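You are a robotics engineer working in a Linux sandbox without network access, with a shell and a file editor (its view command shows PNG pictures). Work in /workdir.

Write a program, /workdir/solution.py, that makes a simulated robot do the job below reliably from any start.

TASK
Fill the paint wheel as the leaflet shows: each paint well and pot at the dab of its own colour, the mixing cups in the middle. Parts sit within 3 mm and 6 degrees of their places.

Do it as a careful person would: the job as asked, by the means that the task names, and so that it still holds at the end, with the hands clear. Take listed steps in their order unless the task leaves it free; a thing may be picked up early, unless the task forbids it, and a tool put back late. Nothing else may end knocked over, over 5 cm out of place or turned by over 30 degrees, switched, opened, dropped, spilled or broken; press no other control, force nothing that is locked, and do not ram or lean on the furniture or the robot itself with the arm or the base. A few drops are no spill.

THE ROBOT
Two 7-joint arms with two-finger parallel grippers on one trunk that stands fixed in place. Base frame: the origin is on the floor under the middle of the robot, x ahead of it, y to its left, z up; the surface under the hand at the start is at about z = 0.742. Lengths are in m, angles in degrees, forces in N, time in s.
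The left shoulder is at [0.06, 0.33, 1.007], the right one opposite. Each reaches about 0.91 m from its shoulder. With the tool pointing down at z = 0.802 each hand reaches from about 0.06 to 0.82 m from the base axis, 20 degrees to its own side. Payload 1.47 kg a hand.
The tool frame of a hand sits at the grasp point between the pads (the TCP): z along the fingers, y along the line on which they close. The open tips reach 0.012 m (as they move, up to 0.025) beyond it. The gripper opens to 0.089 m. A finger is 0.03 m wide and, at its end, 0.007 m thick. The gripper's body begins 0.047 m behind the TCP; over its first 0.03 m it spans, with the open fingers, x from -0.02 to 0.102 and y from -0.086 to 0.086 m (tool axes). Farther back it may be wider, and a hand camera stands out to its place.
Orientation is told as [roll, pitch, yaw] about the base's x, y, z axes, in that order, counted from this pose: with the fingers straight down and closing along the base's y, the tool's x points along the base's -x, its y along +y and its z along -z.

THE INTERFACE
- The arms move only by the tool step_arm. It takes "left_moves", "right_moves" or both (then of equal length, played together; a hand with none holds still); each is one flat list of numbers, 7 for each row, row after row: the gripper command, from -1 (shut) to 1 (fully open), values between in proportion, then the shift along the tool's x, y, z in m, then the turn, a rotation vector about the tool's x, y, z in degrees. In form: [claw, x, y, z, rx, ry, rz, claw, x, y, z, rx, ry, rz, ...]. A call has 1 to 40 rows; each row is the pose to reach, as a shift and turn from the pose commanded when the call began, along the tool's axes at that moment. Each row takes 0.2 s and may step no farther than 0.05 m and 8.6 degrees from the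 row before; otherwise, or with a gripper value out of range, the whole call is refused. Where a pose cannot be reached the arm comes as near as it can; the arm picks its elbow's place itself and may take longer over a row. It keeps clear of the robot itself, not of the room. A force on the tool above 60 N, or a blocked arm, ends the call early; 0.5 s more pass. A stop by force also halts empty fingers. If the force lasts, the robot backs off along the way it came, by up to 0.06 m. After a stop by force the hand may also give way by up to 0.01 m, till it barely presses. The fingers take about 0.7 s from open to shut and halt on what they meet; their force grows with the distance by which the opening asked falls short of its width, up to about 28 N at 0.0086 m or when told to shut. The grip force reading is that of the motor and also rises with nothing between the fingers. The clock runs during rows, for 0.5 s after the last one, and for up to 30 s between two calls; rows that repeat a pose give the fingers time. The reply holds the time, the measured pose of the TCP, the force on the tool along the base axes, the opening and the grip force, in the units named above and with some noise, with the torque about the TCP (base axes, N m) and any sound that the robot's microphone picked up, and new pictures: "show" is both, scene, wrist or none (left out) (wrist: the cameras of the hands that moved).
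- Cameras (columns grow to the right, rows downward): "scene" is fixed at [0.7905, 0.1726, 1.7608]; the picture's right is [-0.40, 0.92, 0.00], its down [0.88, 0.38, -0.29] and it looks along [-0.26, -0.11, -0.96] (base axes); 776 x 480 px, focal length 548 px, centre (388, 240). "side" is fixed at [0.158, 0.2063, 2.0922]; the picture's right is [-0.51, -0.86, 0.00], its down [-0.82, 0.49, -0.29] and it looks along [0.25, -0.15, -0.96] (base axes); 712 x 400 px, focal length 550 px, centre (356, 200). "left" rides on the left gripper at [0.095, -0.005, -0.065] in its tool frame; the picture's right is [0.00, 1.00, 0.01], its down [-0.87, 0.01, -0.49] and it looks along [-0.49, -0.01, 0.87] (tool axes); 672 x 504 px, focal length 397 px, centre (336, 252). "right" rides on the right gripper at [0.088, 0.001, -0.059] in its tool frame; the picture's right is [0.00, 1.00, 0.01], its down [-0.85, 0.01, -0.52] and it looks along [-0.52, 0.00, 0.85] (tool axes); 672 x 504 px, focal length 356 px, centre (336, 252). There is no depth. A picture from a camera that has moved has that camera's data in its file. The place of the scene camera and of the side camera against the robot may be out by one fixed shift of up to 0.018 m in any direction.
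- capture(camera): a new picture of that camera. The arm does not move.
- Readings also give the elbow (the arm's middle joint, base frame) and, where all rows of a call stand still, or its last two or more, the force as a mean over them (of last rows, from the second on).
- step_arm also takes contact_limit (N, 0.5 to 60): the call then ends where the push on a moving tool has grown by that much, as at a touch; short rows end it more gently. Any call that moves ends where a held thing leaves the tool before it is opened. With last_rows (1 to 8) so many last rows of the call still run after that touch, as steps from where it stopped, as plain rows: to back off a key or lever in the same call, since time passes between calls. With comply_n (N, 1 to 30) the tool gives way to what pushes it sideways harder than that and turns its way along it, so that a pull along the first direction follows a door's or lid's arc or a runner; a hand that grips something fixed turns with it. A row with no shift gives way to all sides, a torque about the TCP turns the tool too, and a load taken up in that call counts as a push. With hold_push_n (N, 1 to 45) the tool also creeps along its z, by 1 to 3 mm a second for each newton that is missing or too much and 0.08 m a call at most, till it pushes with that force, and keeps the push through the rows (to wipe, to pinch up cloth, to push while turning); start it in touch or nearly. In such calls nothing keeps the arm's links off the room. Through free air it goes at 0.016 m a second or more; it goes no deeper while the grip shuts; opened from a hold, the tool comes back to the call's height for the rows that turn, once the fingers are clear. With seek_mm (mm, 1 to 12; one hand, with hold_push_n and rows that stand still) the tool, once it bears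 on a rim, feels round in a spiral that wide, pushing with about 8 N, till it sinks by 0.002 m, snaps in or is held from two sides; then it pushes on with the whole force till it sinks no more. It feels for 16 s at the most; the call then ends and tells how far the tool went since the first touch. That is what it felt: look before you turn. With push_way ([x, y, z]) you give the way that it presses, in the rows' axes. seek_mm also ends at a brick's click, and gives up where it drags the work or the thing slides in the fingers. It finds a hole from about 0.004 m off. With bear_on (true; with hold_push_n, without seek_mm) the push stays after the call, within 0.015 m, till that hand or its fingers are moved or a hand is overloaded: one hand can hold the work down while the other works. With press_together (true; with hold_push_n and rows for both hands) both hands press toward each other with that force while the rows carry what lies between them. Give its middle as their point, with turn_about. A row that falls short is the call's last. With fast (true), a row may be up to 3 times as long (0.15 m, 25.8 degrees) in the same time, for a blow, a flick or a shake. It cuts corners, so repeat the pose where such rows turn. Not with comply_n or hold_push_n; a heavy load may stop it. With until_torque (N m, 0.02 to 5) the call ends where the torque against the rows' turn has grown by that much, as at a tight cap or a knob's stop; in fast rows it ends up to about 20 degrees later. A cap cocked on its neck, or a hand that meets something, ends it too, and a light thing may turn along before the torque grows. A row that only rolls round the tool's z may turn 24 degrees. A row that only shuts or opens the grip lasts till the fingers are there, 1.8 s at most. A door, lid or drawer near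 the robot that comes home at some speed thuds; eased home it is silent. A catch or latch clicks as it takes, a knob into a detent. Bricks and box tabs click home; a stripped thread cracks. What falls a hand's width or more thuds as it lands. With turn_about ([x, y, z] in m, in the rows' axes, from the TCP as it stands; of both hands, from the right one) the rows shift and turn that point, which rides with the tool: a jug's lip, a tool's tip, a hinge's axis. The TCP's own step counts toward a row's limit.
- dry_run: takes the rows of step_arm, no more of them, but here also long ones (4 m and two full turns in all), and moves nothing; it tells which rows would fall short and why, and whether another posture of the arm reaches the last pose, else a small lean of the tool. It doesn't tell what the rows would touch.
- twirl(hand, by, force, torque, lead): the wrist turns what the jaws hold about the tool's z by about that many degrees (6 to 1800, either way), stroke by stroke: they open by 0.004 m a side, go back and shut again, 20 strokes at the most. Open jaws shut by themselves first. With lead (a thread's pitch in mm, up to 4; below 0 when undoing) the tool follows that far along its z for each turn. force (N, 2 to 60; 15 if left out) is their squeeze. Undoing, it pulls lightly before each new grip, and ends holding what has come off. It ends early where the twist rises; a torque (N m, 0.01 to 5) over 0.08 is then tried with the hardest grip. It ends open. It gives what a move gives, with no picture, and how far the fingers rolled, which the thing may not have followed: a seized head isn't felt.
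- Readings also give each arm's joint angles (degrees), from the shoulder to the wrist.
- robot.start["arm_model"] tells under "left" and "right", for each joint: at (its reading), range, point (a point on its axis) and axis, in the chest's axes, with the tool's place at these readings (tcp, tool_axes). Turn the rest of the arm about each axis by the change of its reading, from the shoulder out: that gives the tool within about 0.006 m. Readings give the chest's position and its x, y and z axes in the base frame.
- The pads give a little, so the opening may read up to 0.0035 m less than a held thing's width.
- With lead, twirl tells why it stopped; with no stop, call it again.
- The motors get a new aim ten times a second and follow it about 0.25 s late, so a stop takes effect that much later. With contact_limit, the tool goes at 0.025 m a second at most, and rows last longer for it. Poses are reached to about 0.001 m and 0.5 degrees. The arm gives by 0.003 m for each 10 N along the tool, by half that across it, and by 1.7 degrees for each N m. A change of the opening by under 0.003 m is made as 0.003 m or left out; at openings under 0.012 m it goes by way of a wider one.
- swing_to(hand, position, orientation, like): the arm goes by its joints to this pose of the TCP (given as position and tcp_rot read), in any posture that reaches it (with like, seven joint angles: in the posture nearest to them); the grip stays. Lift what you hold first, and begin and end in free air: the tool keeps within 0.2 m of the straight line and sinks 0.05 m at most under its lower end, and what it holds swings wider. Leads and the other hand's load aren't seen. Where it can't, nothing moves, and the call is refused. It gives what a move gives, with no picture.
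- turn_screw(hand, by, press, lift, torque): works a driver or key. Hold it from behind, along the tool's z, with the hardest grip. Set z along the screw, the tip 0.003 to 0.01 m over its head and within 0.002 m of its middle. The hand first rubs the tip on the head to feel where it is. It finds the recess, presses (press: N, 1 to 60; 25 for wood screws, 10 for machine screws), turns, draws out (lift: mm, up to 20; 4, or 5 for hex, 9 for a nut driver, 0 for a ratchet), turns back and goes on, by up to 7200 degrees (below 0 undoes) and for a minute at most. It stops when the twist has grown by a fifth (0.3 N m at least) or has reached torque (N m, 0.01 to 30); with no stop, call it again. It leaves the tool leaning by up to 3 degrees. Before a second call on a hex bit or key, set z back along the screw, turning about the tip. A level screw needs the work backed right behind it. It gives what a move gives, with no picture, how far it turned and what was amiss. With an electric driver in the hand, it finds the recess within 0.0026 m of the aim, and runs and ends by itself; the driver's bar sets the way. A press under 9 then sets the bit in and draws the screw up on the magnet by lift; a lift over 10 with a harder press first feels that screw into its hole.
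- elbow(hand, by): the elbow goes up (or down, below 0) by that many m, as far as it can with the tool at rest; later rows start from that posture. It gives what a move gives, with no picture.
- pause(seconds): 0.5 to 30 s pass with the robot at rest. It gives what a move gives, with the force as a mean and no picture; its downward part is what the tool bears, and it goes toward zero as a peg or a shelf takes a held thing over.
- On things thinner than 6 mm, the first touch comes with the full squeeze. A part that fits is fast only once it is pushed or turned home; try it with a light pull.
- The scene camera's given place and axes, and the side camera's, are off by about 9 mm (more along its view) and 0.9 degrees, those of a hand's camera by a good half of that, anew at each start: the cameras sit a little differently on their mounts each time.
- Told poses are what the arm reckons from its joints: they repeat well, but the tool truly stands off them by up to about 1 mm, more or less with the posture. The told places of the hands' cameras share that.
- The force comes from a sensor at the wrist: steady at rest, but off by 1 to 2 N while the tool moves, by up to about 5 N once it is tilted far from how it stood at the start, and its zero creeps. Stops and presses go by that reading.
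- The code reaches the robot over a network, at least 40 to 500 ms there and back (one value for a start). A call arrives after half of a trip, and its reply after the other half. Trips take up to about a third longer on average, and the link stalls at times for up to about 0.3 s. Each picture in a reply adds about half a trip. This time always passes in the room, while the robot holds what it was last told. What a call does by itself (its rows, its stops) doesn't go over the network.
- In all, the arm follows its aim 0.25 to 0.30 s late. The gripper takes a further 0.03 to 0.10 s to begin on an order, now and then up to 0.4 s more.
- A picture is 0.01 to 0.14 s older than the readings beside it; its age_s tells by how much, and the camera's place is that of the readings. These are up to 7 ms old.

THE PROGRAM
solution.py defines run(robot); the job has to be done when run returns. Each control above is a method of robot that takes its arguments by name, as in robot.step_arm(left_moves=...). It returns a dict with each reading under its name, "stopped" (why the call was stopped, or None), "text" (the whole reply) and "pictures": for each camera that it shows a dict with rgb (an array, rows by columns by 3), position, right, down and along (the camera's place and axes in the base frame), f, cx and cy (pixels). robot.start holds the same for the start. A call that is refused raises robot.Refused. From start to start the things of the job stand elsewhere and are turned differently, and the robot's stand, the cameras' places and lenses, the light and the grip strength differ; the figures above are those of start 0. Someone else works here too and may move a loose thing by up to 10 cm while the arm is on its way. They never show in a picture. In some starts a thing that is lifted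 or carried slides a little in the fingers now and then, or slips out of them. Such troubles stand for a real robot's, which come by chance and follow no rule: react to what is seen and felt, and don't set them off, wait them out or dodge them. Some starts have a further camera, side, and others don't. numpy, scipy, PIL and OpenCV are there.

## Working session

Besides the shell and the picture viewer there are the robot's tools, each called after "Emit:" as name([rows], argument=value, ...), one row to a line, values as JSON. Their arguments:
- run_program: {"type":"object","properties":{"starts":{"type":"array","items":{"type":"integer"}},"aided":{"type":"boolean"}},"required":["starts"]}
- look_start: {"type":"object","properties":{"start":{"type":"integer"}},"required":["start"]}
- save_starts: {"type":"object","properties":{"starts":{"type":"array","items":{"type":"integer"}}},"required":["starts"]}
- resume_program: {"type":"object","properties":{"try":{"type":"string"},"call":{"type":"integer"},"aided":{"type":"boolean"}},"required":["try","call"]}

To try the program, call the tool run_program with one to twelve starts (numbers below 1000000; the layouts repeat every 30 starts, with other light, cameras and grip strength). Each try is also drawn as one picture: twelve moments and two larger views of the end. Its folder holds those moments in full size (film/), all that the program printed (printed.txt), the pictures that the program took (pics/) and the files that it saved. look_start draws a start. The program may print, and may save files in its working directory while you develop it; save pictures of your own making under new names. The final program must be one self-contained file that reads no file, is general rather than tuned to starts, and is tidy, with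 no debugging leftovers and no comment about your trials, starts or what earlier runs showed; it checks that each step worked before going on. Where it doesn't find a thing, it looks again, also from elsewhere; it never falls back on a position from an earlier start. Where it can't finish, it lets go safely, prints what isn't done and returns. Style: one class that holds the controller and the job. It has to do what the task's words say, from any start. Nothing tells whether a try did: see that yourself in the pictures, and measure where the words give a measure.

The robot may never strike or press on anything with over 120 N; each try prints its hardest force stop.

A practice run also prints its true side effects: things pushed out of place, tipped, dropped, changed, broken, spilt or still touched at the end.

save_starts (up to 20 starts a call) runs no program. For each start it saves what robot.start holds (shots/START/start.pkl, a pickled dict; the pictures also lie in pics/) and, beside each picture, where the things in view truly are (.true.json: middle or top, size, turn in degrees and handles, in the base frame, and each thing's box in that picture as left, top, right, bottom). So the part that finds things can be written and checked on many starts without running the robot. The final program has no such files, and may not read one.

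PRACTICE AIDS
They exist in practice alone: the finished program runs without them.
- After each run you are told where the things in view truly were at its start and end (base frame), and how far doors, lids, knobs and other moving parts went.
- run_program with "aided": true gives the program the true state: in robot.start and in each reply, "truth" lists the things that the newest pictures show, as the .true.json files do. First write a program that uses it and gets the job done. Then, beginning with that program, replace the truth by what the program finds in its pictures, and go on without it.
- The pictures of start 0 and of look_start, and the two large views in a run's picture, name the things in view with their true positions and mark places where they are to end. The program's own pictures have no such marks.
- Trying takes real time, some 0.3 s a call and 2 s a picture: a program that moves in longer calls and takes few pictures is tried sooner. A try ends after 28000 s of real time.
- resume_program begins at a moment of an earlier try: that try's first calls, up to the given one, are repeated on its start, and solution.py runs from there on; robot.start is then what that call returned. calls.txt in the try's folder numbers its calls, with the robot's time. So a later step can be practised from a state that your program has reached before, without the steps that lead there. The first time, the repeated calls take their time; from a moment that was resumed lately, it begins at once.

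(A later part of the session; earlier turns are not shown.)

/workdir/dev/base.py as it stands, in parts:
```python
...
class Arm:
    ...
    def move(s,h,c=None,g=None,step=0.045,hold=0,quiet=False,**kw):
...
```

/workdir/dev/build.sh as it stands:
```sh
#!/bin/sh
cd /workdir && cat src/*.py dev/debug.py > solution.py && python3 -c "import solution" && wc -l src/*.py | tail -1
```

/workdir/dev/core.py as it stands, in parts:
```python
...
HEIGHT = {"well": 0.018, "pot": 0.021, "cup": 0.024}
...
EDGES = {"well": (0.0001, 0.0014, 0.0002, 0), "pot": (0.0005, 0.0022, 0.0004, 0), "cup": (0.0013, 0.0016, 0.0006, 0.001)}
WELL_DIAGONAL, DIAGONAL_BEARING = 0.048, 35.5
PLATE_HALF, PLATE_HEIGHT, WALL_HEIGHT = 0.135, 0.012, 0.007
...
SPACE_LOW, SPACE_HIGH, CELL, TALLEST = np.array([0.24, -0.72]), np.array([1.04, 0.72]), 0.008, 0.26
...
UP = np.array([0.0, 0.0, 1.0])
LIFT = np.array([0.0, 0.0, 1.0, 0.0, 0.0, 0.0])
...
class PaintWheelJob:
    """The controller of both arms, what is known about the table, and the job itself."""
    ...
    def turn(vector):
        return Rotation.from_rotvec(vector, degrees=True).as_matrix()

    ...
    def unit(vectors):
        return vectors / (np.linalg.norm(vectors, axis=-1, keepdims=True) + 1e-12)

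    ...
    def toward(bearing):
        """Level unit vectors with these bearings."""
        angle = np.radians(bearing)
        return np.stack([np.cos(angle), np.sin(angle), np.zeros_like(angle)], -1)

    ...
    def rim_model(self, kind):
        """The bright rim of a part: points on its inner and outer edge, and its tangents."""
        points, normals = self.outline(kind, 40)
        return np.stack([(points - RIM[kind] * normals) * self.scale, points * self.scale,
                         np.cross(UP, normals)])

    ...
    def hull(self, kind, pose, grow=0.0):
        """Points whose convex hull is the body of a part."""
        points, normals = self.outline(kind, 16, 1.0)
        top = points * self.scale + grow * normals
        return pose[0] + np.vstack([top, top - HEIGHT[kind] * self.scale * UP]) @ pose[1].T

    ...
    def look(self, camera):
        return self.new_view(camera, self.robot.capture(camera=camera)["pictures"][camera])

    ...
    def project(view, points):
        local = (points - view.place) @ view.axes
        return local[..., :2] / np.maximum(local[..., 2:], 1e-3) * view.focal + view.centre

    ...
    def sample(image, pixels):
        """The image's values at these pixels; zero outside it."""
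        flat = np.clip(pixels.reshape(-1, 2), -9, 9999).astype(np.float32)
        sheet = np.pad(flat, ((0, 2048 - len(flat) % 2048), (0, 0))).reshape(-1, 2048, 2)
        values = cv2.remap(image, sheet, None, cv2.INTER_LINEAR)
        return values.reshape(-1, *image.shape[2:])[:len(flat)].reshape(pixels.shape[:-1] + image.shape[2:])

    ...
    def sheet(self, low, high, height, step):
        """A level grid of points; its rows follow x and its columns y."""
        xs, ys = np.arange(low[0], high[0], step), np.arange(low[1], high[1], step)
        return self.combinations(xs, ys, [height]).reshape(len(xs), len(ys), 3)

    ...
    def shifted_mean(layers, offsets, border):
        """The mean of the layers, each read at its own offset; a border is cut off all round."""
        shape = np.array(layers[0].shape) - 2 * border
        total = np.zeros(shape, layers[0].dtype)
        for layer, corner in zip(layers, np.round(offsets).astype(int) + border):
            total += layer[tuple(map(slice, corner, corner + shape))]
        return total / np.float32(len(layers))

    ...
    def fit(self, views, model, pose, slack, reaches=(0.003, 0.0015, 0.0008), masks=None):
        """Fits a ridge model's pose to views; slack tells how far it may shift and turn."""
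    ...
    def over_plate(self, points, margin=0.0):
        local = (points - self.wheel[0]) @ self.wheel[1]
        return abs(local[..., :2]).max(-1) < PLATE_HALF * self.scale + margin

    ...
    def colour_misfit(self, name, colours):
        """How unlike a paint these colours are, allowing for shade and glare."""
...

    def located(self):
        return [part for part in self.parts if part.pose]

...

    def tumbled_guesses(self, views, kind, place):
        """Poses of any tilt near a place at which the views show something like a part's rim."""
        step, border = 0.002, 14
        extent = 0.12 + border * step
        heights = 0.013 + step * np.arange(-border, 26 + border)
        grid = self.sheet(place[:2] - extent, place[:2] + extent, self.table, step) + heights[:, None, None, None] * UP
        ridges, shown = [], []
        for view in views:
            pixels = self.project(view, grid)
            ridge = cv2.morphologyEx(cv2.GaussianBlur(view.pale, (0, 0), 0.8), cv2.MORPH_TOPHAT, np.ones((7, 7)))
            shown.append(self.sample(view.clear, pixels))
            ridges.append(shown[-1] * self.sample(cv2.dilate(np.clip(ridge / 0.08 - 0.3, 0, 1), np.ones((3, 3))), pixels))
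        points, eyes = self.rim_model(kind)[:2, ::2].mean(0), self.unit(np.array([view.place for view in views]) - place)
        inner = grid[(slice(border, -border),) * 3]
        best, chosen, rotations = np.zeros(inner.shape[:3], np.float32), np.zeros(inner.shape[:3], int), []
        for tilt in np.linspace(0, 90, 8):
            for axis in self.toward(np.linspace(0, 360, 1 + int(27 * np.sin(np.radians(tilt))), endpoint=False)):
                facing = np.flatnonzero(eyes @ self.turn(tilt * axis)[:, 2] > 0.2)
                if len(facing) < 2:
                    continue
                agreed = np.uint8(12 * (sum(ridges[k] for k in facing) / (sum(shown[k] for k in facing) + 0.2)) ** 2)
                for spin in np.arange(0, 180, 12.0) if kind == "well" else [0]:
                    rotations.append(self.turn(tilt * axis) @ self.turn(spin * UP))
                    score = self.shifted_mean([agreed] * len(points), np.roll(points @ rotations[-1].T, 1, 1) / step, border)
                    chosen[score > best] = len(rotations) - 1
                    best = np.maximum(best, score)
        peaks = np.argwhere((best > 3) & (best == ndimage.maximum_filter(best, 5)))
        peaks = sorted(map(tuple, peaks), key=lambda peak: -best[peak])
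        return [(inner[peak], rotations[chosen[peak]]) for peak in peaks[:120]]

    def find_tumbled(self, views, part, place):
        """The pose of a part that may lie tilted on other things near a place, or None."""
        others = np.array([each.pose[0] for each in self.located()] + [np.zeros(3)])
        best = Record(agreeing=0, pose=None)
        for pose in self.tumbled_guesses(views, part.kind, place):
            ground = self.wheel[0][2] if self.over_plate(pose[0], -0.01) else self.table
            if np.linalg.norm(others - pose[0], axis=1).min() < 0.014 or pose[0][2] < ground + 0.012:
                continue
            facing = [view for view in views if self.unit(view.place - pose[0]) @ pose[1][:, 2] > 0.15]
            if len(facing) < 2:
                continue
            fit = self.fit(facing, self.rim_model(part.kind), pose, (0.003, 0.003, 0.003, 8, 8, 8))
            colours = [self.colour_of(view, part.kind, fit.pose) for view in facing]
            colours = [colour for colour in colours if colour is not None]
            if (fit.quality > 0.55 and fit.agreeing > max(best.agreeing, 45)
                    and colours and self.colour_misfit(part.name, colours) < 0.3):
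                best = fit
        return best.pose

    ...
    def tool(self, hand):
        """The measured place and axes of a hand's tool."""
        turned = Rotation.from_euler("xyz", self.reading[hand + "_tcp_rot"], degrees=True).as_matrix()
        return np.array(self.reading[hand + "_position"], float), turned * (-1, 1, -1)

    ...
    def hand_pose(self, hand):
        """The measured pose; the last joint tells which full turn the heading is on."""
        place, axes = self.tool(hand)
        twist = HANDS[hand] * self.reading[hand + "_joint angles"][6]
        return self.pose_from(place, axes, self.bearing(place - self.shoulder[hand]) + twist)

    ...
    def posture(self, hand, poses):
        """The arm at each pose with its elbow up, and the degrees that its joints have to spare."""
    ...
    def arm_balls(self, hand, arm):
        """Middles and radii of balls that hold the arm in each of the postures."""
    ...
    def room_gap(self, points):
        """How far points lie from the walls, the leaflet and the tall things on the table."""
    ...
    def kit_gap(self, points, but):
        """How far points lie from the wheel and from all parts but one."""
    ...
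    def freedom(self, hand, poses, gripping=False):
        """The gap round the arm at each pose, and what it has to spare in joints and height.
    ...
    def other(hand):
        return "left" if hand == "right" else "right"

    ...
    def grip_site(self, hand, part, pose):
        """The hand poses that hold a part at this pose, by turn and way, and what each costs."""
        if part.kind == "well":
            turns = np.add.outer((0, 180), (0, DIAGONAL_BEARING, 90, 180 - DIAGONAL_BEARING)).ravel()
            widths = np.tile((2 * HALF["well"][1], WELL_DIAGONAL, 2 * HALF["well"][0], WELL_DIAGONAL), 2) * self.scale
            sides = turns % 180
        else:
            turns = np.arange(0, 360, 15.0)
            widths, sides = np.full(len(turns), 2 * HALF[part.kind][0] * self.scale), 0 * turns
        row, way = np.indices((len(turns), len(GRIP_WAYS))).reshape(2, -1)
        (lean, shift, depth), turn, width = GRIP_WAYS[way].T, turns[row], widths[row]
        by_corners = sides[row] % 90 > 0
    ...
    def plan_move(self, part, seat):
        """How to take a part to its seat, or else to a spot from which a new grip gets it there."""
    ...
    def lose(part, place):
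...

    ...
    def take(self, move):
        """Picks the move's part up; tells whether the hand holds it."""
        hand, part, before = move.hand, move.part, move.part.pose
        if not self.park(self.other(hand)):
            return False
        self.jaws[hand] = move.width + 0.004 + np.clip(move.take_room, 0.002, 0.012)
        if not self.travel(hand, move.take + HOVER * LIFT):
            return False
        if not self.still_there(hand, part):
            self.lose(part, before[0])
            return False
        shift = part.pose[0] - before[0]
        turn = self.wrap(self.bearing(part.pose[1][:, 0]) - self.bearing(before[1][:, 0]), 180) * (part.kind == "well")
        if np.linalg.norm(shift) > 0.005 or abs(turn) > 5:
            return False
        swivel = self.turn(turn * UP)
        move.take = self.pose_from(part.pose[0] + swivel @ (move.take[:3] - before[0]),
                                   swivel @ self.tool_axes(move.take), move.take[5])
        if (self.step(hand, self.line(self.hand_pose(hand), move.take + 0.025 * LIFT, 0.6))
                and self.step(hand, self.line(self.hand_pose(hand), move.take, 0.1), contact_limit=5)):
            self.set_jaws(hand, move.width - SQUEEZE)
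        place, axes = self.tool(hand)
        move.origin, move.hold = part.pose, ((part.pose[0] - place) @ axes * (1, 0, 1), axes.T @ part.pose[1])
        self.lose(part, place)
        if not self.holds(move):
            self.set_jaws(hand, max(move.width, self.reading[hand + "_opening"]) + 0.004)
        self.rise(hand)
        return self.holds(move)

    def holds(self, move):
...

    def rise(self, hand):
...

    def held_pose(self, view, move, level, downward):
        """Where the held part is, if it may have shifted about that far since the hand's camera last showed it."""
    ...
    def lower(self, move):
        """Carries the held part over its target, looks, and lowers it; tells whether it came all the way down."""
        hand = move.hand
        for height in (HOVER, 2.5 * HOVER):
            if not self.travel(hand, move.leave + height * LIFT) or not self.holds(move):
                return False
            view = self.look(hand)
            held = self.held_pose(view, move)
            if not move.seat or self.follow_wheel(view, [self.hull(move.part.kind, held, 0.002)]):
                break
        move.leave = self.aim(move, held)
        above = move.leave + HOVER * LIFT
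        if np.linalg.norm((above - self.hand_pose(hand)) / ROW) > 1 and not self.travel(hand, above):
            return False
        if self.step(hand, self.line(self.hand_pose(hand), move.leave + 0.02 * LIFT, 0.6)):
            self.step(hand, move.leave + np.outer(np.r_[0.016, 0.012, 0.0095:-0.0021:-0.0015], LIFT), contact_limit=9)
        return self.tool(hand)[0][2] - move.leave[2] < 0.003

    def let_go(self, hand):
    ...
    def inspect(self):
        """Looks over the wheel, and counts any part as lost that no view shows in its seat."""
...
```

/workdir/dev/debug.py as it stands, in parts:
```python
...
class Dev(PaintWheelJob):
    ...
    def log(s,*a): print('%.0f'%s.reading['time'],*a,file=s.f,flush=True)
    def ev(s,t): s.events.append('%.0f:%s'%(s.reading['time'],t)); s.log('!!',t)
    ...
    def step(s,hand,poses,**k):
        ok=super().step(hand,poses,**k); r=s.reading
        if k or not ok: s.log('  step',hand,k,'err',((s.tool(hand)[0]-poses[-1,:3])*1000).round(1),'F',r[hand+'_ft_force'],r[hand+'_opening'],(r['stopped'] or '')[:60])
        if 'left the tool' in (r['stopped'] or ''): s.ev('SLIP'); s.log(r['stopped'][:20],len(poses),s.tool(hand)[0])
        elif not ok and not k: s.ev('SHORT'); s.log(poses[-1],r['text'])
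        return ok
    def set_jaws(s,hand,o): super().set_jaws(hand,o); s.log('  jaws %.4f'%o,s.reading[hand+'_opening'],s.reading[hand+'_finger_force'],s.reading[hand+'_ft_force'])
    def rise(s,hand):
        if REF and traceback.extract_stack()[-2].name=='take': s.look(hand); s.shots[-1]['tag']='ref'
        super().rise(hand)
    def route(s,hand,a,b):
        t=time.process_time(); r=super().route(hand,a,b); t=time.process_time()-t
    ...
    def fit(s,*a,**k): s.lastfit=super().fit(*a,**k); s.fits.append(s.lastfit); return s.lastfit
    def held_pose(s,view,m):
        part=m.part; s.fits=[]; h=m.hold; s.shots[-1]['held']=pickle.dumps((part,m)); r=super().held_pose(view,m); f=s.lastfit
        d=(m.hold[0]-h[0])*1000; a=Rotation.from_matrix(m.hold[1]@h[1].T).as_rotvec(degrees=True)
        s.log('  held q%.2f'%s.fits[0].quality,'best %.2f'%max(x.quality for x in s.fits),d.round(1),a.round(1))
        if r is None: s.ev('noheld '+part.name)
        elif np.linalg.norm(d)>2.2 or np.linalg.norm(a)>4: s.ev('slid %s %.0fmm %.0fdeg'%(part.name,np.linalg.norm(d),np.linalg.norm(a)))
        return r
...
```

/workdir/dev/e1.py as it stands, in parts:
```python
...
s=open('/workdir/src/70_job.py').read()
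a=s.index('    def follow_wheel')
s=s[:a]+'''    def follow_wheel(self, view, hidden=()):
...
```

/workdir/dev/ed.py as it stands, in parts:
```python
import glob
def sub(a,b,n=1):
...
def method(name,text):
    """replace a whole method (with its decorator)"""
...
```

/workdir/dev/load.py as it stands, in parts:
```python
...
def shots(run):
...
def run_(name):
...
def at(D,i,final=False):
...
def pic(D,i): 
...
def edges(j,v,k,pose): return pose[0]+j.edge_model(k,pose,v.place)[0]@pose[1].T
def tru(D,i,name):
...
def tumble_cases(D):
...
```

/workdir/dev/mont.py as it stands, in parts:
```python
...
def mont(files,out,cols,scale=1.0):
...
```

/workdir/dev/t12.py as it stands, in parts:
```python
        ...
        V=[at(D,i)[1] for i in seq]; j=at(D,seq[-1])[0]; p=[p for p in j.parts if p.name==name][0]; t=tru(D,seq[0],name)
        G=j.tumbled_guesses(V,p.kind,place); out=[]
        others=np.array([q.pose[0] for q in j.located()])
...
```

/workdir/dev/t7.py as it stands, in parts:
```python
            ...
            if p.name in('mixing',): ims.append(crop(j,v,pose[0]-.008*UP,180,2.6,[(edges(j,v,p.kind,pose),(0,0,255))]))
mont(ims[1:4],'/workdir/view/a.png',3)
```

```bash
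cd /workdir/dev && cat > e3.py <<'E'
from ed import *
method('tumbled_guesses','''
    def tumbled_guesses(self, views, kind, place):
        """Poses of any tilt near a place at which the views show a bright rim round a plain middle."""
        step, border = 0.002, 14
        extent = 0.12 + border * step
        heights = 0.013 + step * np.arange(-border, 26 + border)
        grid = self.sheet(place[:2] - extent, place[:2] + extent, self.table, step) + heights[:, None, None, None] * UP
        ridges, shown = [], []
        for view in views:
            pixels = self.project(view, grid)
            ridge = cv2.morphologyEx(cv2.GaussianBlur(view.pale, (0, 0), 0.8), cv2.MORPH_TOPHAT, np.ones((7, 7)))
            ridge = cv2.dilate(np.clip(ridge / 0.08 - 0.3, 0, 1), np.ones((3, 3)))
            shown.append(self.sample(view.clear, pixels))
            ridges.append(shown[-1] * self.sample(ridge, pixels))
        rim = self.rim_model(kind)[:2].mean(0)
        points = np.vstack([rim[::2], 0.45 * rim[::5]])
        eyes, inner = self.unit(np.array([view.place for view in views]) - place), grid[(slice(border, -border),) * 3]
        best, chosen, rotations = np.zeros(inner.shape[:3], np.float32), np.zeros(inner.shape[:3], int), []
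        for tilt in np.linspace(0, 90, 8):
            for axis in self.toward(np.linspace(0, 360, 1 + int(27 * np.sin(np.radians(tilt))), endpoint=False)):
                facing = np.flatnonzero(eyes @ self.turn(tilt * axis)[:, 2] > 0.2)
                if len(facing) < 2:
                    continue
                bright = sum(ridges[k] for k in facing) / (sum(shown[k] for k in facing) + 0.1)
                layers = [np.uint8(9.9 * bright ** 2)] * 20 + [np.uint8(9 * (1 - bright) ** 2)] * 8
                for spin in np.arange(0, 180, 12.0) if kind == "well" else [0]:
                    rotations.append(self.turn(tilt * axis) @ self.turn(spin * UP))
                    score = self.shifted_mean(layers, np.roll(points @ rotations[-1].T, 1, 1) / step, border)
                    chosen[score > best] = len(rotations) - 1
                    best = np.maximum(best, score)
        peaks = np.argwhere((best > 4.5) & (best == ndimage.maximum_filter(best, 5)))
        peaks = sorted(map(tuple, peaks), key=lambda peak: -best[peak])
        return [(inner[peak], rotations[chosen[peak]]) for peak in peaks[:200]]
''')
sub('''            if (fit.quality > 0.55 and fit.agreeing > max(best.agreeing, 45)
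                    and colours and self.colour_misfit(part.name, colours) < 0.3):
''','''            if fit.quality > 0.62 and fit.agreeing > max(best.agreeing, 45) and colours and self.suits(part, colours):
''')
sub('''    def located(self):''','''    def suits(self, part, colours):
        """Whether the colours are about as near to a part's own as to that of any other."""
        misfits = {each.name: self.colour_misfit(each.name, colours) for each in self.parts if each.kind == part.kind}
        return misfits[part.name] < min(misfits.values()) + 0.04

    def located(self):''')
E
python3 e3.py && python3 t12.py 0 19 20 | cut -c1-125
```

```text
0 32 lemon yellow 0 | ['#91 d1 z38 t0 q0.93 n111 c0.15/0.15'] | ['#117 d69 z16 t11 q0.55 n66 c0.53/0.11', '#118 d92 z16 t9 q0
0 64 pale grey 15 | ['#48 d2 z34 t15 q0.85 n102 c0.15/0.11'] | ['#131 d51 z16 t10 q0.45 n54 c0.11/0.11', '#78 d47 z16 t11 q0.
0 83 pale grey 15 | ['#126 d2 z34 t15 q0.93 n112 c0.08/0.08'] | ['#52 d44 z19 t2 q0.57 n68 c0.10/0.10', '#38 d89 z19 t1 q0.52
0 94 umber 17 | ['#0 d2 z34 t17 q0.99 n119 c0.09/0.09'] | ['#30 d49 z34 t15 q0.92 n110 c0.23/0.04', '#115 d48 z18 t3 q0.43 n5
0 105 sap green 16 | ['#2 d2 z34 t17 q0.91 n109 c0.14/0.14'] | ['#15 d93 z34 t15 q0.99 n118 c0.28/0.03', '#197 d91 z22 t23 q0
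0 115 sap green 0 | ['#9 d3 z31 t1 q0.96 n115 c0.11/0.11'] | ['#34 d92 z31 t0 q0.89 n107 c0.30/0.12', '#67 d10 z20 t42 q0.47 
0 130 mint green 0 | ['#0 d2 z22 t0 q0.93 n112 c0.06/0.06'] | ['#10 d100 z14 t12 q0.42 n50 c0.09/0.09', '#105 d20 z36 t56 q0.
19 30 ochre 12 | ['#10 d0 z35 t12 q0.88 n105 c0.12/0.12'] | ['#16 d89 z19 t1 q0.61 n73 c0.39/0.11', '#13 d87 z23 t17 q0.49 n5
20 32 lemon yellow 0 | ['#0 d2 z19 t1 q0.92 n110 c0.15/0.15'] | ['#21 d25 z35 t76 q0.44 n35 c0.15/0.15', '#3 d37 z19 t49 q0.3
20 39 lemon yellow 12 | ['#4 d2 z34 t12 q0.86 n103 c0.05/0.05'] | ['#31 d88 z18 t2 q0.50 n60 c0.52/0.11', '#6 d47 z19 t1 q0.4
```

```bash
cd /workdir/dev && cat > t13.py <<'E'
from load import *
import inspect,textwrap,core
src=textwrap.dedent(inspect.getsource(PaintWheelJob.tumbled_guesses))
A='''        ridge = cv2.morphologyEx(cv2.GaussianBlur(view.pale, (0, 0), 0.8), cv2.MORPH_TOPHAT, np.ones((7, 7)))
        ridge = cv2.dilate(np.clip(ridge / 0.08 - 0.3, 0, 1), np.ones((3, 3)))
'''
assert A in src
def grad(k,t,o): return f'''        ridge = cv2.morphologyEx(cv2.GaussianBlur(view.pale, (0, 0), 0.8), cv2.MORPH_GRADIENT, np.ones(({k}, {k})))
        ridge = np.clip(ridge / {t} - {o}, 0, 1)
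'''
VAR={'old':A,'nodil':A.replace('(3, 3)','(1, 1)'),'g3':grad(3,.1,.3),
 'dog':'''        ridge = cv2.GaussianBlur(view.pale, (0, 0), 1.0) - cv2.GaussianBlur(view.pale, (0, 0), 3)
        ridge = np.clip(ridge / 0.02 - 0.4, 0, 1)
''','dogd':'''        ridge = cv2.GaussianBlur(view.pale, (0, 0), 0.8) - cv2.GaussianBlur(view.pale, (0, 0), 2)
        ridge = cv2.dilate(np.clip(ridge / 0.025 - 0.5, 0, 1),np.ones((3,3)))
'''}
R={k:[] for k in VAR}
for st in (0,19,20):
    D=run_(st)
    for name,place,seq in tumble_cases(D):
        if len(seq)!=3: continue
        V=[at(D,i)[1] for i in seq]; j=at(D,seq[-1])[0]; p=[p for p in j.parts if p.name==name][0]; t=tru(D,seq[0],name)
        others=np.array([q.pose[0] for q in j.located()])
        for k,code in VAR.items():
            ns=dict(vars(core)); exec(src.replace(A,code),ns); G=ns['tumbled_guesses'](j,V,p.kind,place)
            G=[g for g in G if j.kit_gap(g[0]-g[1][:,2]*HEIGHT[p.kind]/2,None)>.002]
            d=np.array([np.linalg.norm(g[0]-g[1][:,2]*HEIGHT[p.kind]/2-t['centre']) for g in G])
            R[k].append(int(np.argmax(d<.006)) if (d<.006).any() else None)
print(R)
E
python3 t13.py
```

```text
{'old': [49, 31, 58, 0, 0, 7, 0, 7, 0, 0], 'nodil': [None, None, None, 0, 9, 35, 2, 53, 0, 13], 'g3': [0, 11, 0, 0, 0, 0, 0, 0, 0, 0], 'dog': [127, 139, None, 0, 12, 42, 0, 29, 0, 21], 'dogd': [30, 10, 0, 0, 0, 0, 0, 2, 0, 1]}
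```

```bash
cd /workdir/dev && cat > e4.py <<'E'
from ed import *
sub('''        ridges, shown = [], []
        for view in views:
            pixels = self.project(view, grid)
            ridge = cv2.morphologyEx(cv2.GaussianBlur(view.pale, (0, 0), 0.8), cv2.MORPH_TOPHAT, np.ones((7, 7)))
            ridge = cv2.dilate(np.clip(ridge / 0.08 - 0.3, 0, 1), np.ones((3, 3)))
            shown.append(self.sample(view.clear, pixels))
            ridges.append(shown[-1] * self.sample(ridge, pixels))
''','''        edges, shown = [], []
        for view in views:
            pixels = self.project(view, grid)
            contrast = cv2.morphologyEx(cv2.GaussianBlur(view.pale, (0, 0), 0.8), cv2.MORPH_GRADIENT, np.ones((3, 3)))
            shown.append(self.sample(view.clear, pixels))
            edges.append(shown[-1] * self.sample(np.clip(contrast / 0.1 - 0.3, 0, 1), pixels))
''')
sub('''                bright = sum(ridges[k] for k in facing) / (sum(shown[k] for k in facing) + 0.1)
                layers = [np.uint8(9.9 * bright ** 2)] * 20 + [np.uint8(9 * (1 - bright) ** 2)] * 8
''','''                marked = sum(edges[k] for k in facing) / (sum(shown[k] for k in facing) + 0.1)
                layers = [np.uint8(9.9 * marked ** 2)] * 20 + [np.uint8(9 * (1 - marked) ** 2)] * 8
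''')
sub('show a bright rim round a plain middle','show a rim round a plain middle')
sub('peaks[:200]','peaks[:120]')
sub('''        others = np.array([each.pose[0] for each in self.located()] + [np.zeros(3)])
''','')
sub('''            ground = self.wheel[0][2] if self.over_plate(pose[0], -0.01) else self.table
            if np.linalg.norm(others - pose[0], axis=1).min() < 0.014 or pose[0][2] < ground + 0.012:
                continue
            facing = [view for view in views if self.unit(view.place - pose[0]) @ pose[1][:, 2] > 0.15]
            if len(facing) < 2:
''','''            facing = [view for view in views if self.unit(view.place - pose[0]) @ pose[1][:, 2] > 0.15]
            if len(facing) < 2 or self.kit_gap(self.hull(part.kind, pose).mean(0), None) < 0.003:
''')
sub('min(misfits.values()) + 0.04','min(misfits.values()) + 0.06')
sub('''        self.lose(part, place)
        if not self.holds(move):
            self.set_jaws''','''        move.seen = move.hold[0]
        self.lose(part, place)
        if self.holds(move):
            self.held_pose(self.look(hand), move, 0.001, 0.0002)
        else:
            self.set_jaws''')
sub('held = self.held_pose(view, move)','held = self.held_pose(view, move, 0.0003, 0.0025)')
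sub('''0.0095:-0.0021:-0.0015], LIFT), contact_limit=9)
        return self.tool(hand)[0][2] - move.leave[2] < 0.003
''','''0.009:-0.002:-0.0015], LIFT), contact_limit=8)
        if move.seat and 0.0012 < self.tool(hand)[0][2] - move.leave[2] < 0.009:
            self.step(hand, self.hand_pose(hand)[None], hold_push_n=4, seek_mm=4,
                      push_way=(-UP @ self.tool(hand)[1]).tolist())
        return self.tool(hand)[0][2] - move.leave[2] < (0.003 if move.seat else 0.007)
''')
sub('''    def rise(s,hand):
        if REF and traceback.extract_stack()[-2].name=='take': s.look(hand); s.shots[-1]['tag']='ref'
        super().rise(hand)
''','')
sub('''    def held_pose(s,view,m):''','''    def held_pose(s,view,m,*a):''')
sub('r=super().held_pose(view,m)','r=super().held_pose(view,m,*a)')
sub('''        if 'left the tool' in''','''        if 'seek_mm' in k: s.ev('seek%.0f'%((s.tool(hand)[0]-poses[-1,:3])[2]*1000)); s.log('  ',r['text'].split('time:')[0][:300].replace('\\n',' '))
        if 'left the tool' in''')
sub("s.ev('slid %s %.0fmm %.0fdeg'%(part.name,np.linalg.norm(d),np.linalg.norm(a)))","s.ev('slid%.0f'%np.linalg.norm(d))")
E
python3 e4.py && ./build.sh
```

```text
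 1449 total
```

Emit:
run_program(starts=[2,4,8,21,17,11], aided=true)

```text
start 2: the program ran to its end; ended at 882 s after 541 calls; force stops 0; side effects: none; picture: runs/013_start2/film.png
truly, at the start (base frame, m): paint wheel base middle [0.687, 0.067, 0.749], turned -65.0 degrees; lemon yellow paint well middle [0.885, -0.151, 0.748], turned 135.0 degrees; ochre paint well middle [0.716, -0.162, 0.748], turned -6.0 degrees; orange paint well middle [0.782, -0.108, 0.748], turned 116.0 degrees; scarlet paint well middle [0.917, -0.217, 0.748], turned -35.0 degrees; rose paint well middle [0.381, 0.088, 0.748], turned -111.0 degrees; violet paint well middle [0.489, -0.118, 0.748], turned 11.0 degrees; ultramarine paint well middle [0.513, 0.18, 0.748], turned -98.0 degrees; turquoise paint well middle [0.646, -0.286, 0.748], turned 111.0 degrees; sap green paint well middle [0.529, 0.272, 0.748], turned 176.0 degrees; umber paint well middle [0.683, -0.214, 0.748], turned 65.0 degrees; pale grey paint well middle [0.416, 0.134, 0.748], turned 176.0 degrees; lamp black paint well middle [0.724, 0.286, 0.748], turned -107.0 degrees; sky blue gouache pot middle [0.607, 0.373, 0.75], turned -26.0 degrees; mint green gouache pot middle [0.654, 0.302, 0.75], turned -44.0 degrees; crimson gouache pot middle [0.783, 0.292, 0.75], turned -101.0 degrees
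truly, at the end (base frame, m): paint wheel base middle [0.678, 0.057, 0.749], turned -62.0 degrees; lemon yellow paint well middle [0.752, 0.096, 0.759], turned -152.0 degrees; ochre paint well middle [0.762, 0.054, 0.759], turned -2.0 degrees; orange paint well middle [0.75, 0.013, 0.759], turned 148.0 degrees; scarlet paint well middle [0.829, -0.187, 0.748], turned -35.0 degrees; rose paint well middle [0.675, -0.027, 0.759], turned -92.0 degrees; violet paint well middle [0.634, -0.015, 0.759], turned 58.0 degrees; ultramarine paint well middle [0.604, 0.017, 0.759], turned -152.0 degrees; turquoise paint well middle [0.594, 0.06, 0.759], turned -2.0 degrees; sap green paint well middle [0.607, 0.101, 0.759], turned -32.0 degrees; umber paint well middle [0.639, 0.131, 0.759], turned 118.0 degrees; pale grey paint well middle [0.681, 0.14, 0.759], turned -93.0 degrees; lamp black paint well middle [0.723, 0.128, 0.759], turned -122.0 degrees; sky blue gouache pot middle [0.811, 0.016, 0.761], turned 2.0 degrees; mint green gouache pot middle [0.718, 0.189, 0.761], turned -62.0 degrees; crimson gouache pot middle [0.546, 0.097, 0.761], turned -148.0 degrees
Not done: scarlet well.
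122:noplan scarlet; 154:stage ochre; 208:notake lemon yellow; 208:search lemon yellow; 227:nowheel; 227:found z17 t1; 246:notake lemon yellow; 246:search lemon yellow; 270:nowheel; 270:found z17 t2; 289:notake lemon yellow; 289:search lemon yellow; 313:nowheel; 313:found z17 t2; 332:notake lemon yellow; 332:search lemon yellow; 351:nowheel; 351:notfound; 369:notake lemon yellow; 369:search lemon yellow; 388:nowheel; 388:notfound; 405:notake lemon yellow; 405:search lemon yellow; 425:nowheel; 425:notfound; 444:stage lemon yellow; 588:seek0; 646:seek0; 649:wheelmoved; 752:seek-3; 779:seek-4; 877:noplan scarlet; 878:noplan scarlet cpu 56

start 4: the program ran to its end; ended at 685 s after 423 calls; force stops 0; side effects: none; picture: runs/013_start4/film.png
truly, at the start (base frame, m): paint wheel base middle [0.676, 0.022, 0.751], turned -85.0 degrees; lemon yellow paint well middle [0.826, 0.313, 0.751], turned 19.0 degrees; ochre paint well middle [0.565, -0.387, 0.751], turned 135.0 degrees; orange paint well middle [0.678, 0.317, 0.751], turned -82.0 degrees; scarlet paint well middle [0.519, 0.212, 0.751], turned 168.0 degrees; rose paint well middle [0.663, -0.205, 0.751], turned -115.0 degrees; violet paint well middle [0.46, 0.316, 0.751], turned 106.0 degrees; ultramarine paint well middle [0.494, -0.194, 0.751], turned 69.0 degrees; turquoise paint well middle [0.756, -0.225, 0.751], turned 143.0 degrees; sap green paint well middle [0.611, 0.306, 0.751], turned -113.0 degrees; umber paint well middle [0.654, 0.205, 0.751], turned 178.0 degrees; pale grey paint well middle [0.735, 0.249, 0.751], turned -33.0 degrees; lamp black paint well middle [0.72, -0.364, 0.751], turned -143.0 degrees; sky blue gouache pot middle [0.496, -0.087, 0.752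], turned -118.0 degrees; mint green gouache pot middle [0.869, 0.382, 0.752], turned -174.0 degrees; crimson gouache pot middle [0.689, 0.38, 0.752], turned -155.0 degrees
truly, at the end (base frame, m): paint wheel base middle [0.676, 0.022, 0.751], turned -85.0 degrees; lemon yellow paint well middle [0.772, 0.031, 0.763], turned 5.0 degrees; ochre paint well middle [0.764, -0.018, 0.763], turned 155.0 degrees; orange paint well middle [0.732, -0.056, 0.763], turned -55.0 degrees; scarlet paint well middle [0.685, -0.073, 0.763], turned -85.0 degrees; rose paint well middle [0.636, -0.065, 0.763], turned -115.0 degrees; violet paint well middle [0.598, -0.033, 0.763], turned 35.0 degrees; ultramarine paint well middle [0.581, 0.014, 0.763], turned -175.0 degrees; turquoise paint well middle [0.589, 0.063, 0.763], turned 156.0 degrees; sap green paint well middle [0.621, 0.101, 0.763], turned -55.0 degrees; umber paint well middle [0.668, 0.118, 0.763], turned -85.0 degrees; pale grey paint well middle [0.717, 0.109, 0.763], turned -114.0 degrees; lamp black paint well middle [0.754, 0.078, 0.763], turned -145.0 degrees; sky blue gouache pot middle [0.798, -0.079, 0.765], turned -66.0 degrees; mint green gouache pot middle [0.777, 0.144, 0.765], turned -168.0 degrees; crimson gouache pot middle [0.555, 0.124, 0.765], turned -179.0 degrees
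The paint wheel is filled.
308:seek0; 380:stage lamp black; 426:seek-3; 554:seek-4 cpu 23

start 8: the program ran to its end; ended at 648 s after 424 calls; force stops 0; side effects: none; picture: runs/013_start8/film.png
truly, at the start (base frame, m): paint wheel base middle [0.718, -0.041, 0.742], turned -100.0 degrees; lemon yellow paint well middle [0.789, -0.273, 0.742], turned -97.0 degrees; ochre paint well middle [0.923, 0.261, 0.742], turned -14.0 degrees; orange paint well middle [0.682, -0.251, 0.742], turned 45.0 degrees; scarlet paint well middle [0.52, -0.507, 0.742], turned 4.0 degrees; rose paint well middle [0.467, 0.216, 0.742], turned -139.0 degrees; violet paint well middle [0.508, -0.37, 0.742], turned -27.0 degrees; ultramarine paint well middle [0.734, -0.349, 0.742], turned 71.0 degrees; turquoise paint well middle [0.662, 0.236, 0.742], turned 126.0 degrees; sap green paint well middle [0.833, 0.136, 0.742], turned 161.0 degrees; umber paint well middle [0.555, 0.093, 0.742], turned -81.0 degrees; pale grey paint well middle [0.524, -0.211, 0.742], turned 100.0 degrees; lamp black paint well middle [0.561, 0.34, 0.742], turned -157.0 degrees; sky blue gouache pot middle [0.543, -0.262, 0.743], turned -144.0 degrees; mint green gouache pot middle [0.733, -0.218, 0.743], turned 129.0 degrees; crimson gouache pot middle [0.396, -0.184, 0.743], turned -49.0 degrees
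truly, at the end (base frame, m): paint wheel base middle [0.717, -0.041, 0.742], turned -100.0 degrees; lemon yellow paint well middle [0.802, -0.056, 0.753], turned 170.0 degrees; ochre paint well middle [0.923, 0.261, 0.742], turned -14.0 degrees; orange paint well middle [0.746, -0.122, 0.753], turned 110.0 degrees; scarlet paint well middle [0.701, -0.126, 0.753], turned -100.0 degrees; rose paint well middle [0.661, -0.107, 0.753], turned 49.0 degrees; violet paint well middle [0.636, -0.071, 0.753], turned 20.0 degrees; ultramarine paint well middle [0.631, -0.026, 0.753], turned 170.0 degrees; turquoise paint well middle [0.651, 0.014, 0.753], turned 140.0 degrees; sap green paint well middle [0.688, 0.04, 0.753], turned 110.0 degrees; umber paint well middle [0.732, 0.044, 0.753], turned -100.0 degrees; pale grey paint well middle [0.773, 0.025, 0.753], turned 51.0 degrees; lamp black paint well middle [0.798, -0.012, 0.753], turned -160.0 degrees; sky blue gouache pot middle [0.799, -0.158, 0.755], turned 176.0 degrees; mint green gouache pot middle [0.834, 0.041, 0.755], turned 180.0 degrees; crimson gouache pot middle [0.636, 0.076, 0.755], turned -44.0 degrees
Not done: ochre well.
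160:seek-3; 187:seek-4; 190:noplan ochre; 200:stage lemon yellow; 445:seek0; 511:nowheel; 603:stage mixing; 642:noplan ochre; 643:noplan ochre cpu 27

start 21: the program ran to its end; ended at 643 s after 413 calls; force stops 0; side effects: none; picture: runs/013_start21/film.png
truly, at the start (base frame, m): paint wheel base middle [0.675, -0.089, 0.751], turned -76.0 degrees; lemon yellow paint well middle [0.912, -0.426, 0.75], turned 74.0 degrees; ochre paint well middle [0.817, -0.304, 0.75], turned -175.0 degrees; orange paint well middle [0.554, 0.289, 0.75], turned 94.0 degrees; scarlet paint well middle [0.488, -0.273, 0.75], turned -75.0 degrees; rose paint well middle [0.644, -0.346, 0.75], turned 73.0 degrees; violet paint well middle [0.522, 0.169, 0.75], turned 1.0 degrees; ultramarine paint well middle [0.696, 0.127, 0.75], turned -81.0 degrees; turquoise paint well middle [0.658, 0.192, 0.75], turned -89.0 degrees; sap green paint well middle [0.675, -0.508, 0.75], turned -157.0 degrees; umber paint well middle [0.607, 0.142, 0.75], turned 116.0 degrees; pale grey paint well middle [0.589, 0.235, 0.75], turned 98.0 degrees; lamp black paint well middle [0.641, -0.282, 0.75], turned 16.0 degrees; sky blue gouache pot middle [0.472, 0.097, 0.752], turned 169.0 degrees; mint green gouache pot middle [0.779, 0.203, 0.752], turned 80.0 degrees; crimson gouache pot middle [0.723, -0.402, 0.752], turned 105.0 degrees
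truly, at the end (base frame, m): paint wheel base middle [0.674, -0.088, 0.751], turned -76.0 degrees; lemon yellow paint well middle [0.763, -0.065, 0.762], turned 15.0 degrees; ochre paint well middle [0.762, -0.113, 0.762], turned 165.0 degrees; orange paint well middle [0.739, -0.153, 0.762], turned -46.0 degrees; scarlet paint well middle [0.698, -0.176, 0.762], turned -75.0 degrees; rose paint well middle [0.65, -0.176, 0.762], turned 75.0 degrees; violet paint well middle [0.61, -0.152, 0.762], turned 44.0 degrees; ultramarine paint well middle [0.587, -0.111, 0.762], turned -166.0 degrees; turquoise paint well middle [0.587, -0.064, 0.762], turned 164.0 degrees; sap green paint well middle [0.611, -0.023, 0.762], turned -46.0 degrees; umber paint well middle [0.652, 0.0, 0.762], turned 105.0 degrees; pale grey paint well middle [0.699, -0.001, 0.762], turned 74.0 degrees; lamp black paint well middle [0.74, -0.024, 0.762], turned 45.0 degrees; sky blue gouache pot middle [0.805, -0.164, 0.764], turned 153.0 degrees; mint green gouache pot middle [0.751, 0.041, 0.764], turned 80.0 degrees; crimson gouache pot middle [0.545, -0.011, 0.764], turned 135.0 degrees
The paint wheel is filled.
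214:stage lemon yellow; 519:seek-4 cpu 22

start 17: the program ran to its end; ended at 770 s after 457 calls; force stops 0; side effects: none; picture: runs/013_start17/film.png
truly, at the start (base frame, m): paint wheel base middle [0.679, -0.132, 0.75], turned -102.0 degrees; lemon yellow paint well middle [0.741, 0.093, 0.749], turned 109.0 degrees; ochre paint well middle [0.844, 0.05, 0.749], turned 134.0 degrees; orange paint well middle [0.679, 0.074, 0.749], turned -105.0 degrees; scarlet paint well middle [0.513, 0.217, 0.749], turned 24.0 degrees; rose paint well middle [0.669, -0.332, 0.749], turned -137.0 degrees; violet paint well middle [0.746, -0.374, 0.749], turned -88.0 degrees; ultramarine paint well middle [0.491, -0.024, 0.749], turned -7.0 degrees; turquoise paint well middle [0.721, 0.188, 0.749], turned 70.0 degrees; sap green paint well middle [0.436, -0.498, 0.749], turned 93.0 degrees; umber paint well middle [0.442, -0.198, 0.749], turned -73.0 degrees; pale grey paint well middle [0.812, -0.473, 0.749], turned -26.0 degrees; lamp black paint well middle [0.835, -0.392, 0.749], turned 100.0 degrees; sky blue gouache pot middle [0.9, 0.217, 0.751], turned -118.0 degrees; mint green gouache pot middle [0.577, -0.293, 0.751], turned -6.0 degrees; crimson gouache pot middle [0.635, 0.144, 0.751], turned 125.0 degrees
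truly, at the end (base frame, m): paint wheel base middle [0.679, -0.132, 0.75], turned -101.0 degrees; lemon yellow paint well middle [0.771, -0.15, 0.762], turned 169.0 degrees; ochre paint well middle [0.75, -0.193, 0.762], turned 139.0 degrees; orange paint well middle [0.709, -0.221, 0.762], turned -71.0 degrees; scarlet paint well middle [0.66, -0.224, 0.762], turned -101.0 degrees; rose paint well middle [0.616, -0.202, 0.762], turned -131.0 degrees; violet paint well middle [0.589, -0.162, 0.762], turned -161.0 degrees; ultramarine paint well middle [0.586, -0.113, 0.762], turned -11.0 degrees; turquoise paint well middle [0.608, -0.069, 0.762], turned -42.0 degrees; sap green paint well middle [0.649, -0.042, 0.762], turned 108.0 degrees; umber paint well middle [0.697, -0.039, 0.762], turned -102.0 degrees; pale grey paint well middle [0.741, -0.061, 0.762], turned 49.0 degrees; lamp black paint well middle [0.768, -0.101, 0.762], turned -161.0 degrees; sky blue gouache pot middle [0.765, -0.261, 0.763], turned 147.0 degrees; mint green gouache pot middle [0.808, -0.045, 0.763], turned 58.0 degrees; crimson gouache pot middle [0.593, -0.002, 0.763], turned 115.0 degrees
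The paint wheel is filled.
181:notake orange; 181:search orange; 208:found z20 t0; 426:stage lamp black; 597:seek-4; 622:slid3; 649:stage sky blue cpu 30

start 11: the program ran to its end; ended at 700 s after 404 calls; force stops 0; side effects: none; picture: runs/013_start11/film.png
truly, at the start (base frame, m): paint wheel base middle [0.678, -0.049, 0.75], turned -80.0 degrees; lemon yellow paint well middle [0.868, -0.231, 0.75], turned -158.0 degrees; ochre paint well middle [0.647, 0.316, 0.75], turned 81.0 degrees; orange paint well middle [0.623, 0.204, 0.75], turned 2.0 degrees; scarlet paint well middle [0.741, 0.195, 0.75], turned 111.0 degrees; rose paint well middle [0.412, 0.057, 0.75], turned 137.0 degrees; violet paint well middle [0.563, -0.313, 0.75], turned -13.0 degrees; ultramarine paint well middle [0.428, 0.268, 0.75], turned 84.0 degrees; turquoise paint well middle [0.62, 0.259, 0.75], turned 166.0 degrees; sap green paint well middle [0.48, -0.467, 0.75], turned -94.0 degrees; umber paint well middle [0.563, -0.372, 0.75], turned -104.0 degrees; pale grey paint well middle [0.717, -0.316, 0.75], turned -46.0 degrees; lamp black paint well middle [0.739, -0.25, 0.75], turned 106.0 degrees; sky blue gouache pot middle [0.825, -0.406, 0.751], turned 30.0 degrees; mint green gouache pot middle [0.724, 0.276, 0.751], turned 58.0 degrees; crimson gouache pot middle [0.645, -0.24, 0.751], turned -44.0 degrees
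truly, at the end (base frame, m): paint wheel base middle [0.677, -0.049, 0.75], turned -79.0 degrees; lemon yellow paint well middle [0.772, -0.032, 0.762], turned -170.0 degrees; ochre paint well middle [0.769, -0.082, 0.762], turned -19.0 degrees; orange paint well middle [0.74, -0.123, 0.762], turned -50.0 degrees; scarlet paint well middle [0.695, -0.144, 0.762], turned 101.0 degrees; rose paint well middle [0.645, -0.14, 0.762], turned 71.0 degrees; violet paint well middle [0.604, -0.113, 0.762], turned -139.0 degrees; ultramarine paint well middle [0.582, -0.067, 0.762], turned 11.0 degrees; turquoise paint well middle [0.586, -0.016, 0.762], turned 160.0 degrees; sap green paint well middle [0.615, 0.024, 0.762], turned -50.0 degrees; umber paint well middle [0.66, 0.046, 0.762], turned -79.0 degrees; pale grey paint well middle [0.71, 0.041, 0.762], turned 70.0 degrees; lamp black paint well middle [0.751, 0.013, 0.762], turned -139.0 degrees; sky blue gouache pot middle [0.809, -0.14, 0.764], turned 41.0 degrees; mint green gouache pot middle [0.768, 0.082, 0.764], turned 39.0 degrees; crimson gouache pot middle [0.546, 0.041, 0.764], turned -18.0 degrees
The paint wheel is filled.
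231:slid5; 520:seek-5; 584:seek-4 cpu 22
```

```bash
cd /workdir/dev && awk '$1>=185 && $1<=247' ../runs/013_start2/log.txt | grep -v "wheel q\|look" | cut -c1-190 | tail -12; grep -h -B2 -A1 "seek0" ../runs/013_*/log.txt | cut -c1-290;  grep -h -B2 -A1 -m1 "seek-" ../runs/013_start4/log.txt | cut -c1-290; cat > t14.py <<'E'
from load import *
ims=[]
for st in sys.argv[1:]:
    D=run_(st); i=20; j,v=at(D,i)
    for k in range(16):
        if D['shots'][k]['cam'] in('scene',):
            jj,vv=at(D,k,final=i); im=pic(D,k); break
    G=j.sheet((.3,-.66),(1.1,.66),j.table,.0018); top=j.sample(vv.rgb,j.project(vv,G))[...,::-1].astype(np.uint8).copy()
    if j.tall is not None:
        H=(j.tall<0).sum(2)*CELL; Hs=j.sample(np.float32(H),((G[...,:2]-SPACE_LOW)/CELL)[...,::-1])
        for h,c in ((.02,(0,0,255)),(.08,(0,255,255)),(.14,(0,255,0)),(.2,(255,0,0))):
            cs,_=cv2.findContours(np.uint8(Hs>h),cv2.RETR_LIST,cv2.CHAIN_APPROX_NONE); cv2.drawContours(top,cs,-1,c,1)
    top=top[::-1,::-1].copy(); cv2.putText(top,st,(5,25),0,.9,(0,255,255),2); ims.append(top)
mont(ims,'/workdir/view/a.png',2)
E
python3 t14.py 2 8
```

```text
206   jaws 0.0488 0.0487 0.0 [0.9, -0.3, -1.6]
208 !! notake lemon yellow
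208 !! search lemon yellow
227 !! nowheel
227 tumbled lemon yellow [ 0.887 -0.154  0.756] [ 0.887 -0.154  0.756] 2.4s
227 !! found z17 t1
227 plan lemon yellow right cost 8.7 seat [ 0.879 -0.153  0.775 40.943 -4.194 -6.006] [ 0.759  0.097  0.786 19.814 34.747 60.306] w 0.0448 room 0.0153 0.0042 1.3s
242   step right {'contact_limit': 5} err [ 0.2 -0.5 -0.9] F [0.9, -0.1, -1.1] 0.0608 
243   jaws 0.0368 0.0391 17.2 [0.8, -0.1, 0.1]
245   jaws 0.0488 0.0493 0.1 [0.7, -0.1, -1.6]
246 !! notake lemon yellow
246 !! search lemon yellow
583   step right {'contact_limit': 8} err [0.9 0.3 2.7] F [-0.1, -0.3, 3.8] 0.0372 
588   step right {'hold_push_n': 4, 'seek_mm': 4, 'push_way': [-0.11840396830650096, 0.0, 0.9929655081065372]} err [-0.7 -1.7  0.2] F [0.4, 0.5, 0.1] 0.0372 stopped in row 1 (right hand): it sank and bears again, or i
588 !! seek0
588    
--
631   step left {'contact_limit': 8} err [ 0.4 -0.1  2.9] F [-0.3, 0.5, 3.8] 0.0372 
646   step left {'hold_push_n': 4, 'seek_mm': 4, 'push_way': [-0.0017453283658983088, 0.0, 0.9999984769132877]} err [-9.5 -7.8  0.1] F [5.6, 1.2, 3.4] 0.0372 
646 !! seek0
646    
--
303   step right {'contact_limit': 8} err [-0.6  0.5  3. ] F [-1.1, 1.7, 4.6] 0.0423 
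308   step right {'hold_push_n': 4, 'seek_mm': 4, 'push_way': [-0.005235963831419579, -0.00174530444136891, 0.9999847691815924]} err [0.8 0.4 0. ] F [0.3, 0.1, 0.6] 0.0423 stopped in row 1 (right hand): it sank and bears again, or i
308 !! seek0
308    
--
440   step left {'contact_limit': 8} err [ 0.5 -0.5  3. ] F [-1.9, -0.1, 3.7] 0.0288 
445   step left {'hold_push_n': 4, 'seek_mm': 4, 'push_way': [-0.47101188121940996, 2.7755575615628914e-17, 0.8821268660176678]} err [0.  0.1 0.1] F [-0.8, 0.3, 0.2] 0.0288 stopped in row 1 (left hand): it sank and bears again, or is
445 !! seek0
445    
420   step left {'contact_limit': 8} err [0.  0.2 5.3] F [0.1, -0.3, -0.2] 0.0427 stopped in row 10 (left hand): the force on the tool changed
426   step left {'hold_push_n': 4, 'seek_mm': 4, 'push_way': [-0.24699901272274288, 0.00507373132172298, 0.9690024483789836]} err [-1.4  0.2 -3.5] F [0.8, -0.4, 0.7] 0.0427 stopped in row 1 (left hand): it sank and bears again, or is
426 !! seek-3
426    
```

View /workdir/view/a.png

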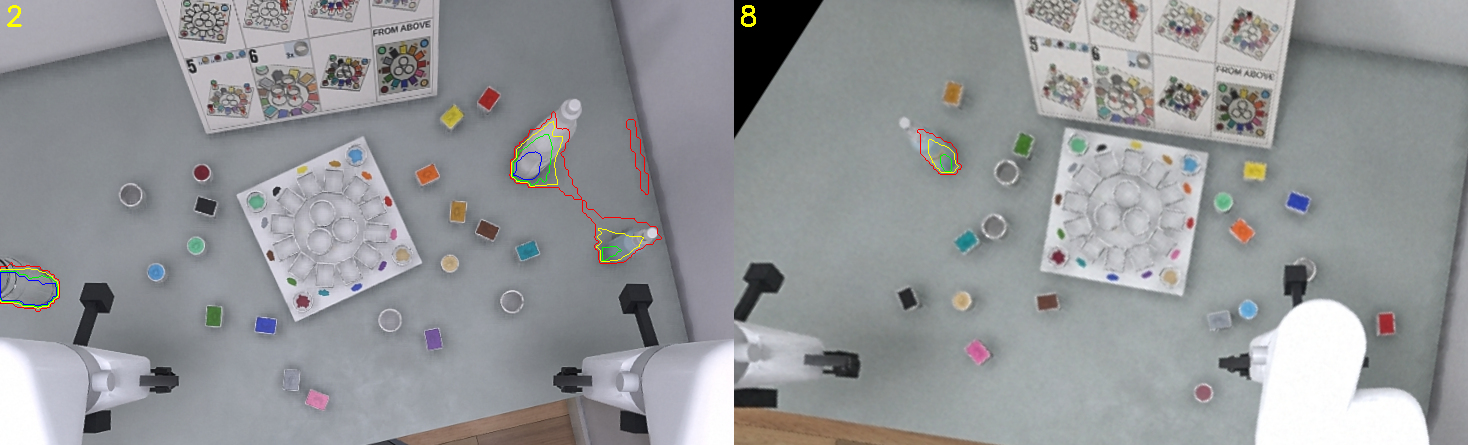

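```bash
cd /workdir/dev && cat > e5.py <<'E'
from ed import *
sub('WELL_DIAGONAL, DIAGONAL_BEARING = 0.048, 35.5','WELL_DIAGONAL, CORNER_TURN = 0.048, 54.5')
sub('(0, DIAGONAL_BEARING, 90, 180 - DIAGONAL_BEARING)','(0, CORNER_TURN, 90, 180 - CORNER_TURN)')
sub('0.0012 < self.tool(hand)[0][2]','0.0022 < self.tool(hand)[0][2]')
sub('seek_mm=4','seek_mm=3')
sub("s.log('  step',hand,k,","s.log('  step',hand,list(k)[:1],")
E
python3 e5.py && ./build.sh && cat > t15.py <<'E'
from load import *
for st,name in ((2,'scarlet'),(2,'lemon yellow'),(8,'ochre')):
    D=run_(st); j,v=at(D,19); p=[p for p in j.parts if p.name==name][0]; seat=[s for s in j.seats if s.name==name][0]
    for tall in (j.tall,None):
        T=j.tall; j.tall=tall; m=j.plan_move(p,seat); j.tall=T
        mm,r=j.arm_balls(m.hand,j.posture(m.hand,m.take[None])); g=(j.room_gap(mm)-r)[0]
        print(st,name,m.hand,'%.1f'%m.cost,bool(m.seat),m.take,m.width,j.freedom(m.hand,m.take[None],True).spare,g.min().round(3),g.argmin())
E
python3 t15.py
```

```text
 1449 total
2 scarlet left inf True [  0.923  -0.222   0.776  11.399  -8.129 144.503] 0.028013058839667686 [-246.012] 0.012 2
2 scarlet right 9.6 True [ 0.907 -0.22   0.776 41.603 14.328 19.003] 0.0448208941434683 [3.641] -0.049 7
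2 lemon yellow right 11.9 False [ 0.879 -0.153  0.776 34.597  5.312  8.733] 0.0448208941434683 [6.184] 0.02 0
2 lemon yellow right 8.9 False [ 0.874 -0.163  0.776 34.395 33.482 44.234] 0.03735074511955692 [9.403] -0.041 7
8 ochre left inf True [  0.931   0.259   0.768  13.603  -3.32  166.285] 0.02883706128556542 [-96.658] -0.029 12
8 ochre left 7.4 True [  0.91    0.264   0.769  42.748 -10.433 -13.715] 0.02883706128556542 [6.045] -0.042 5
```

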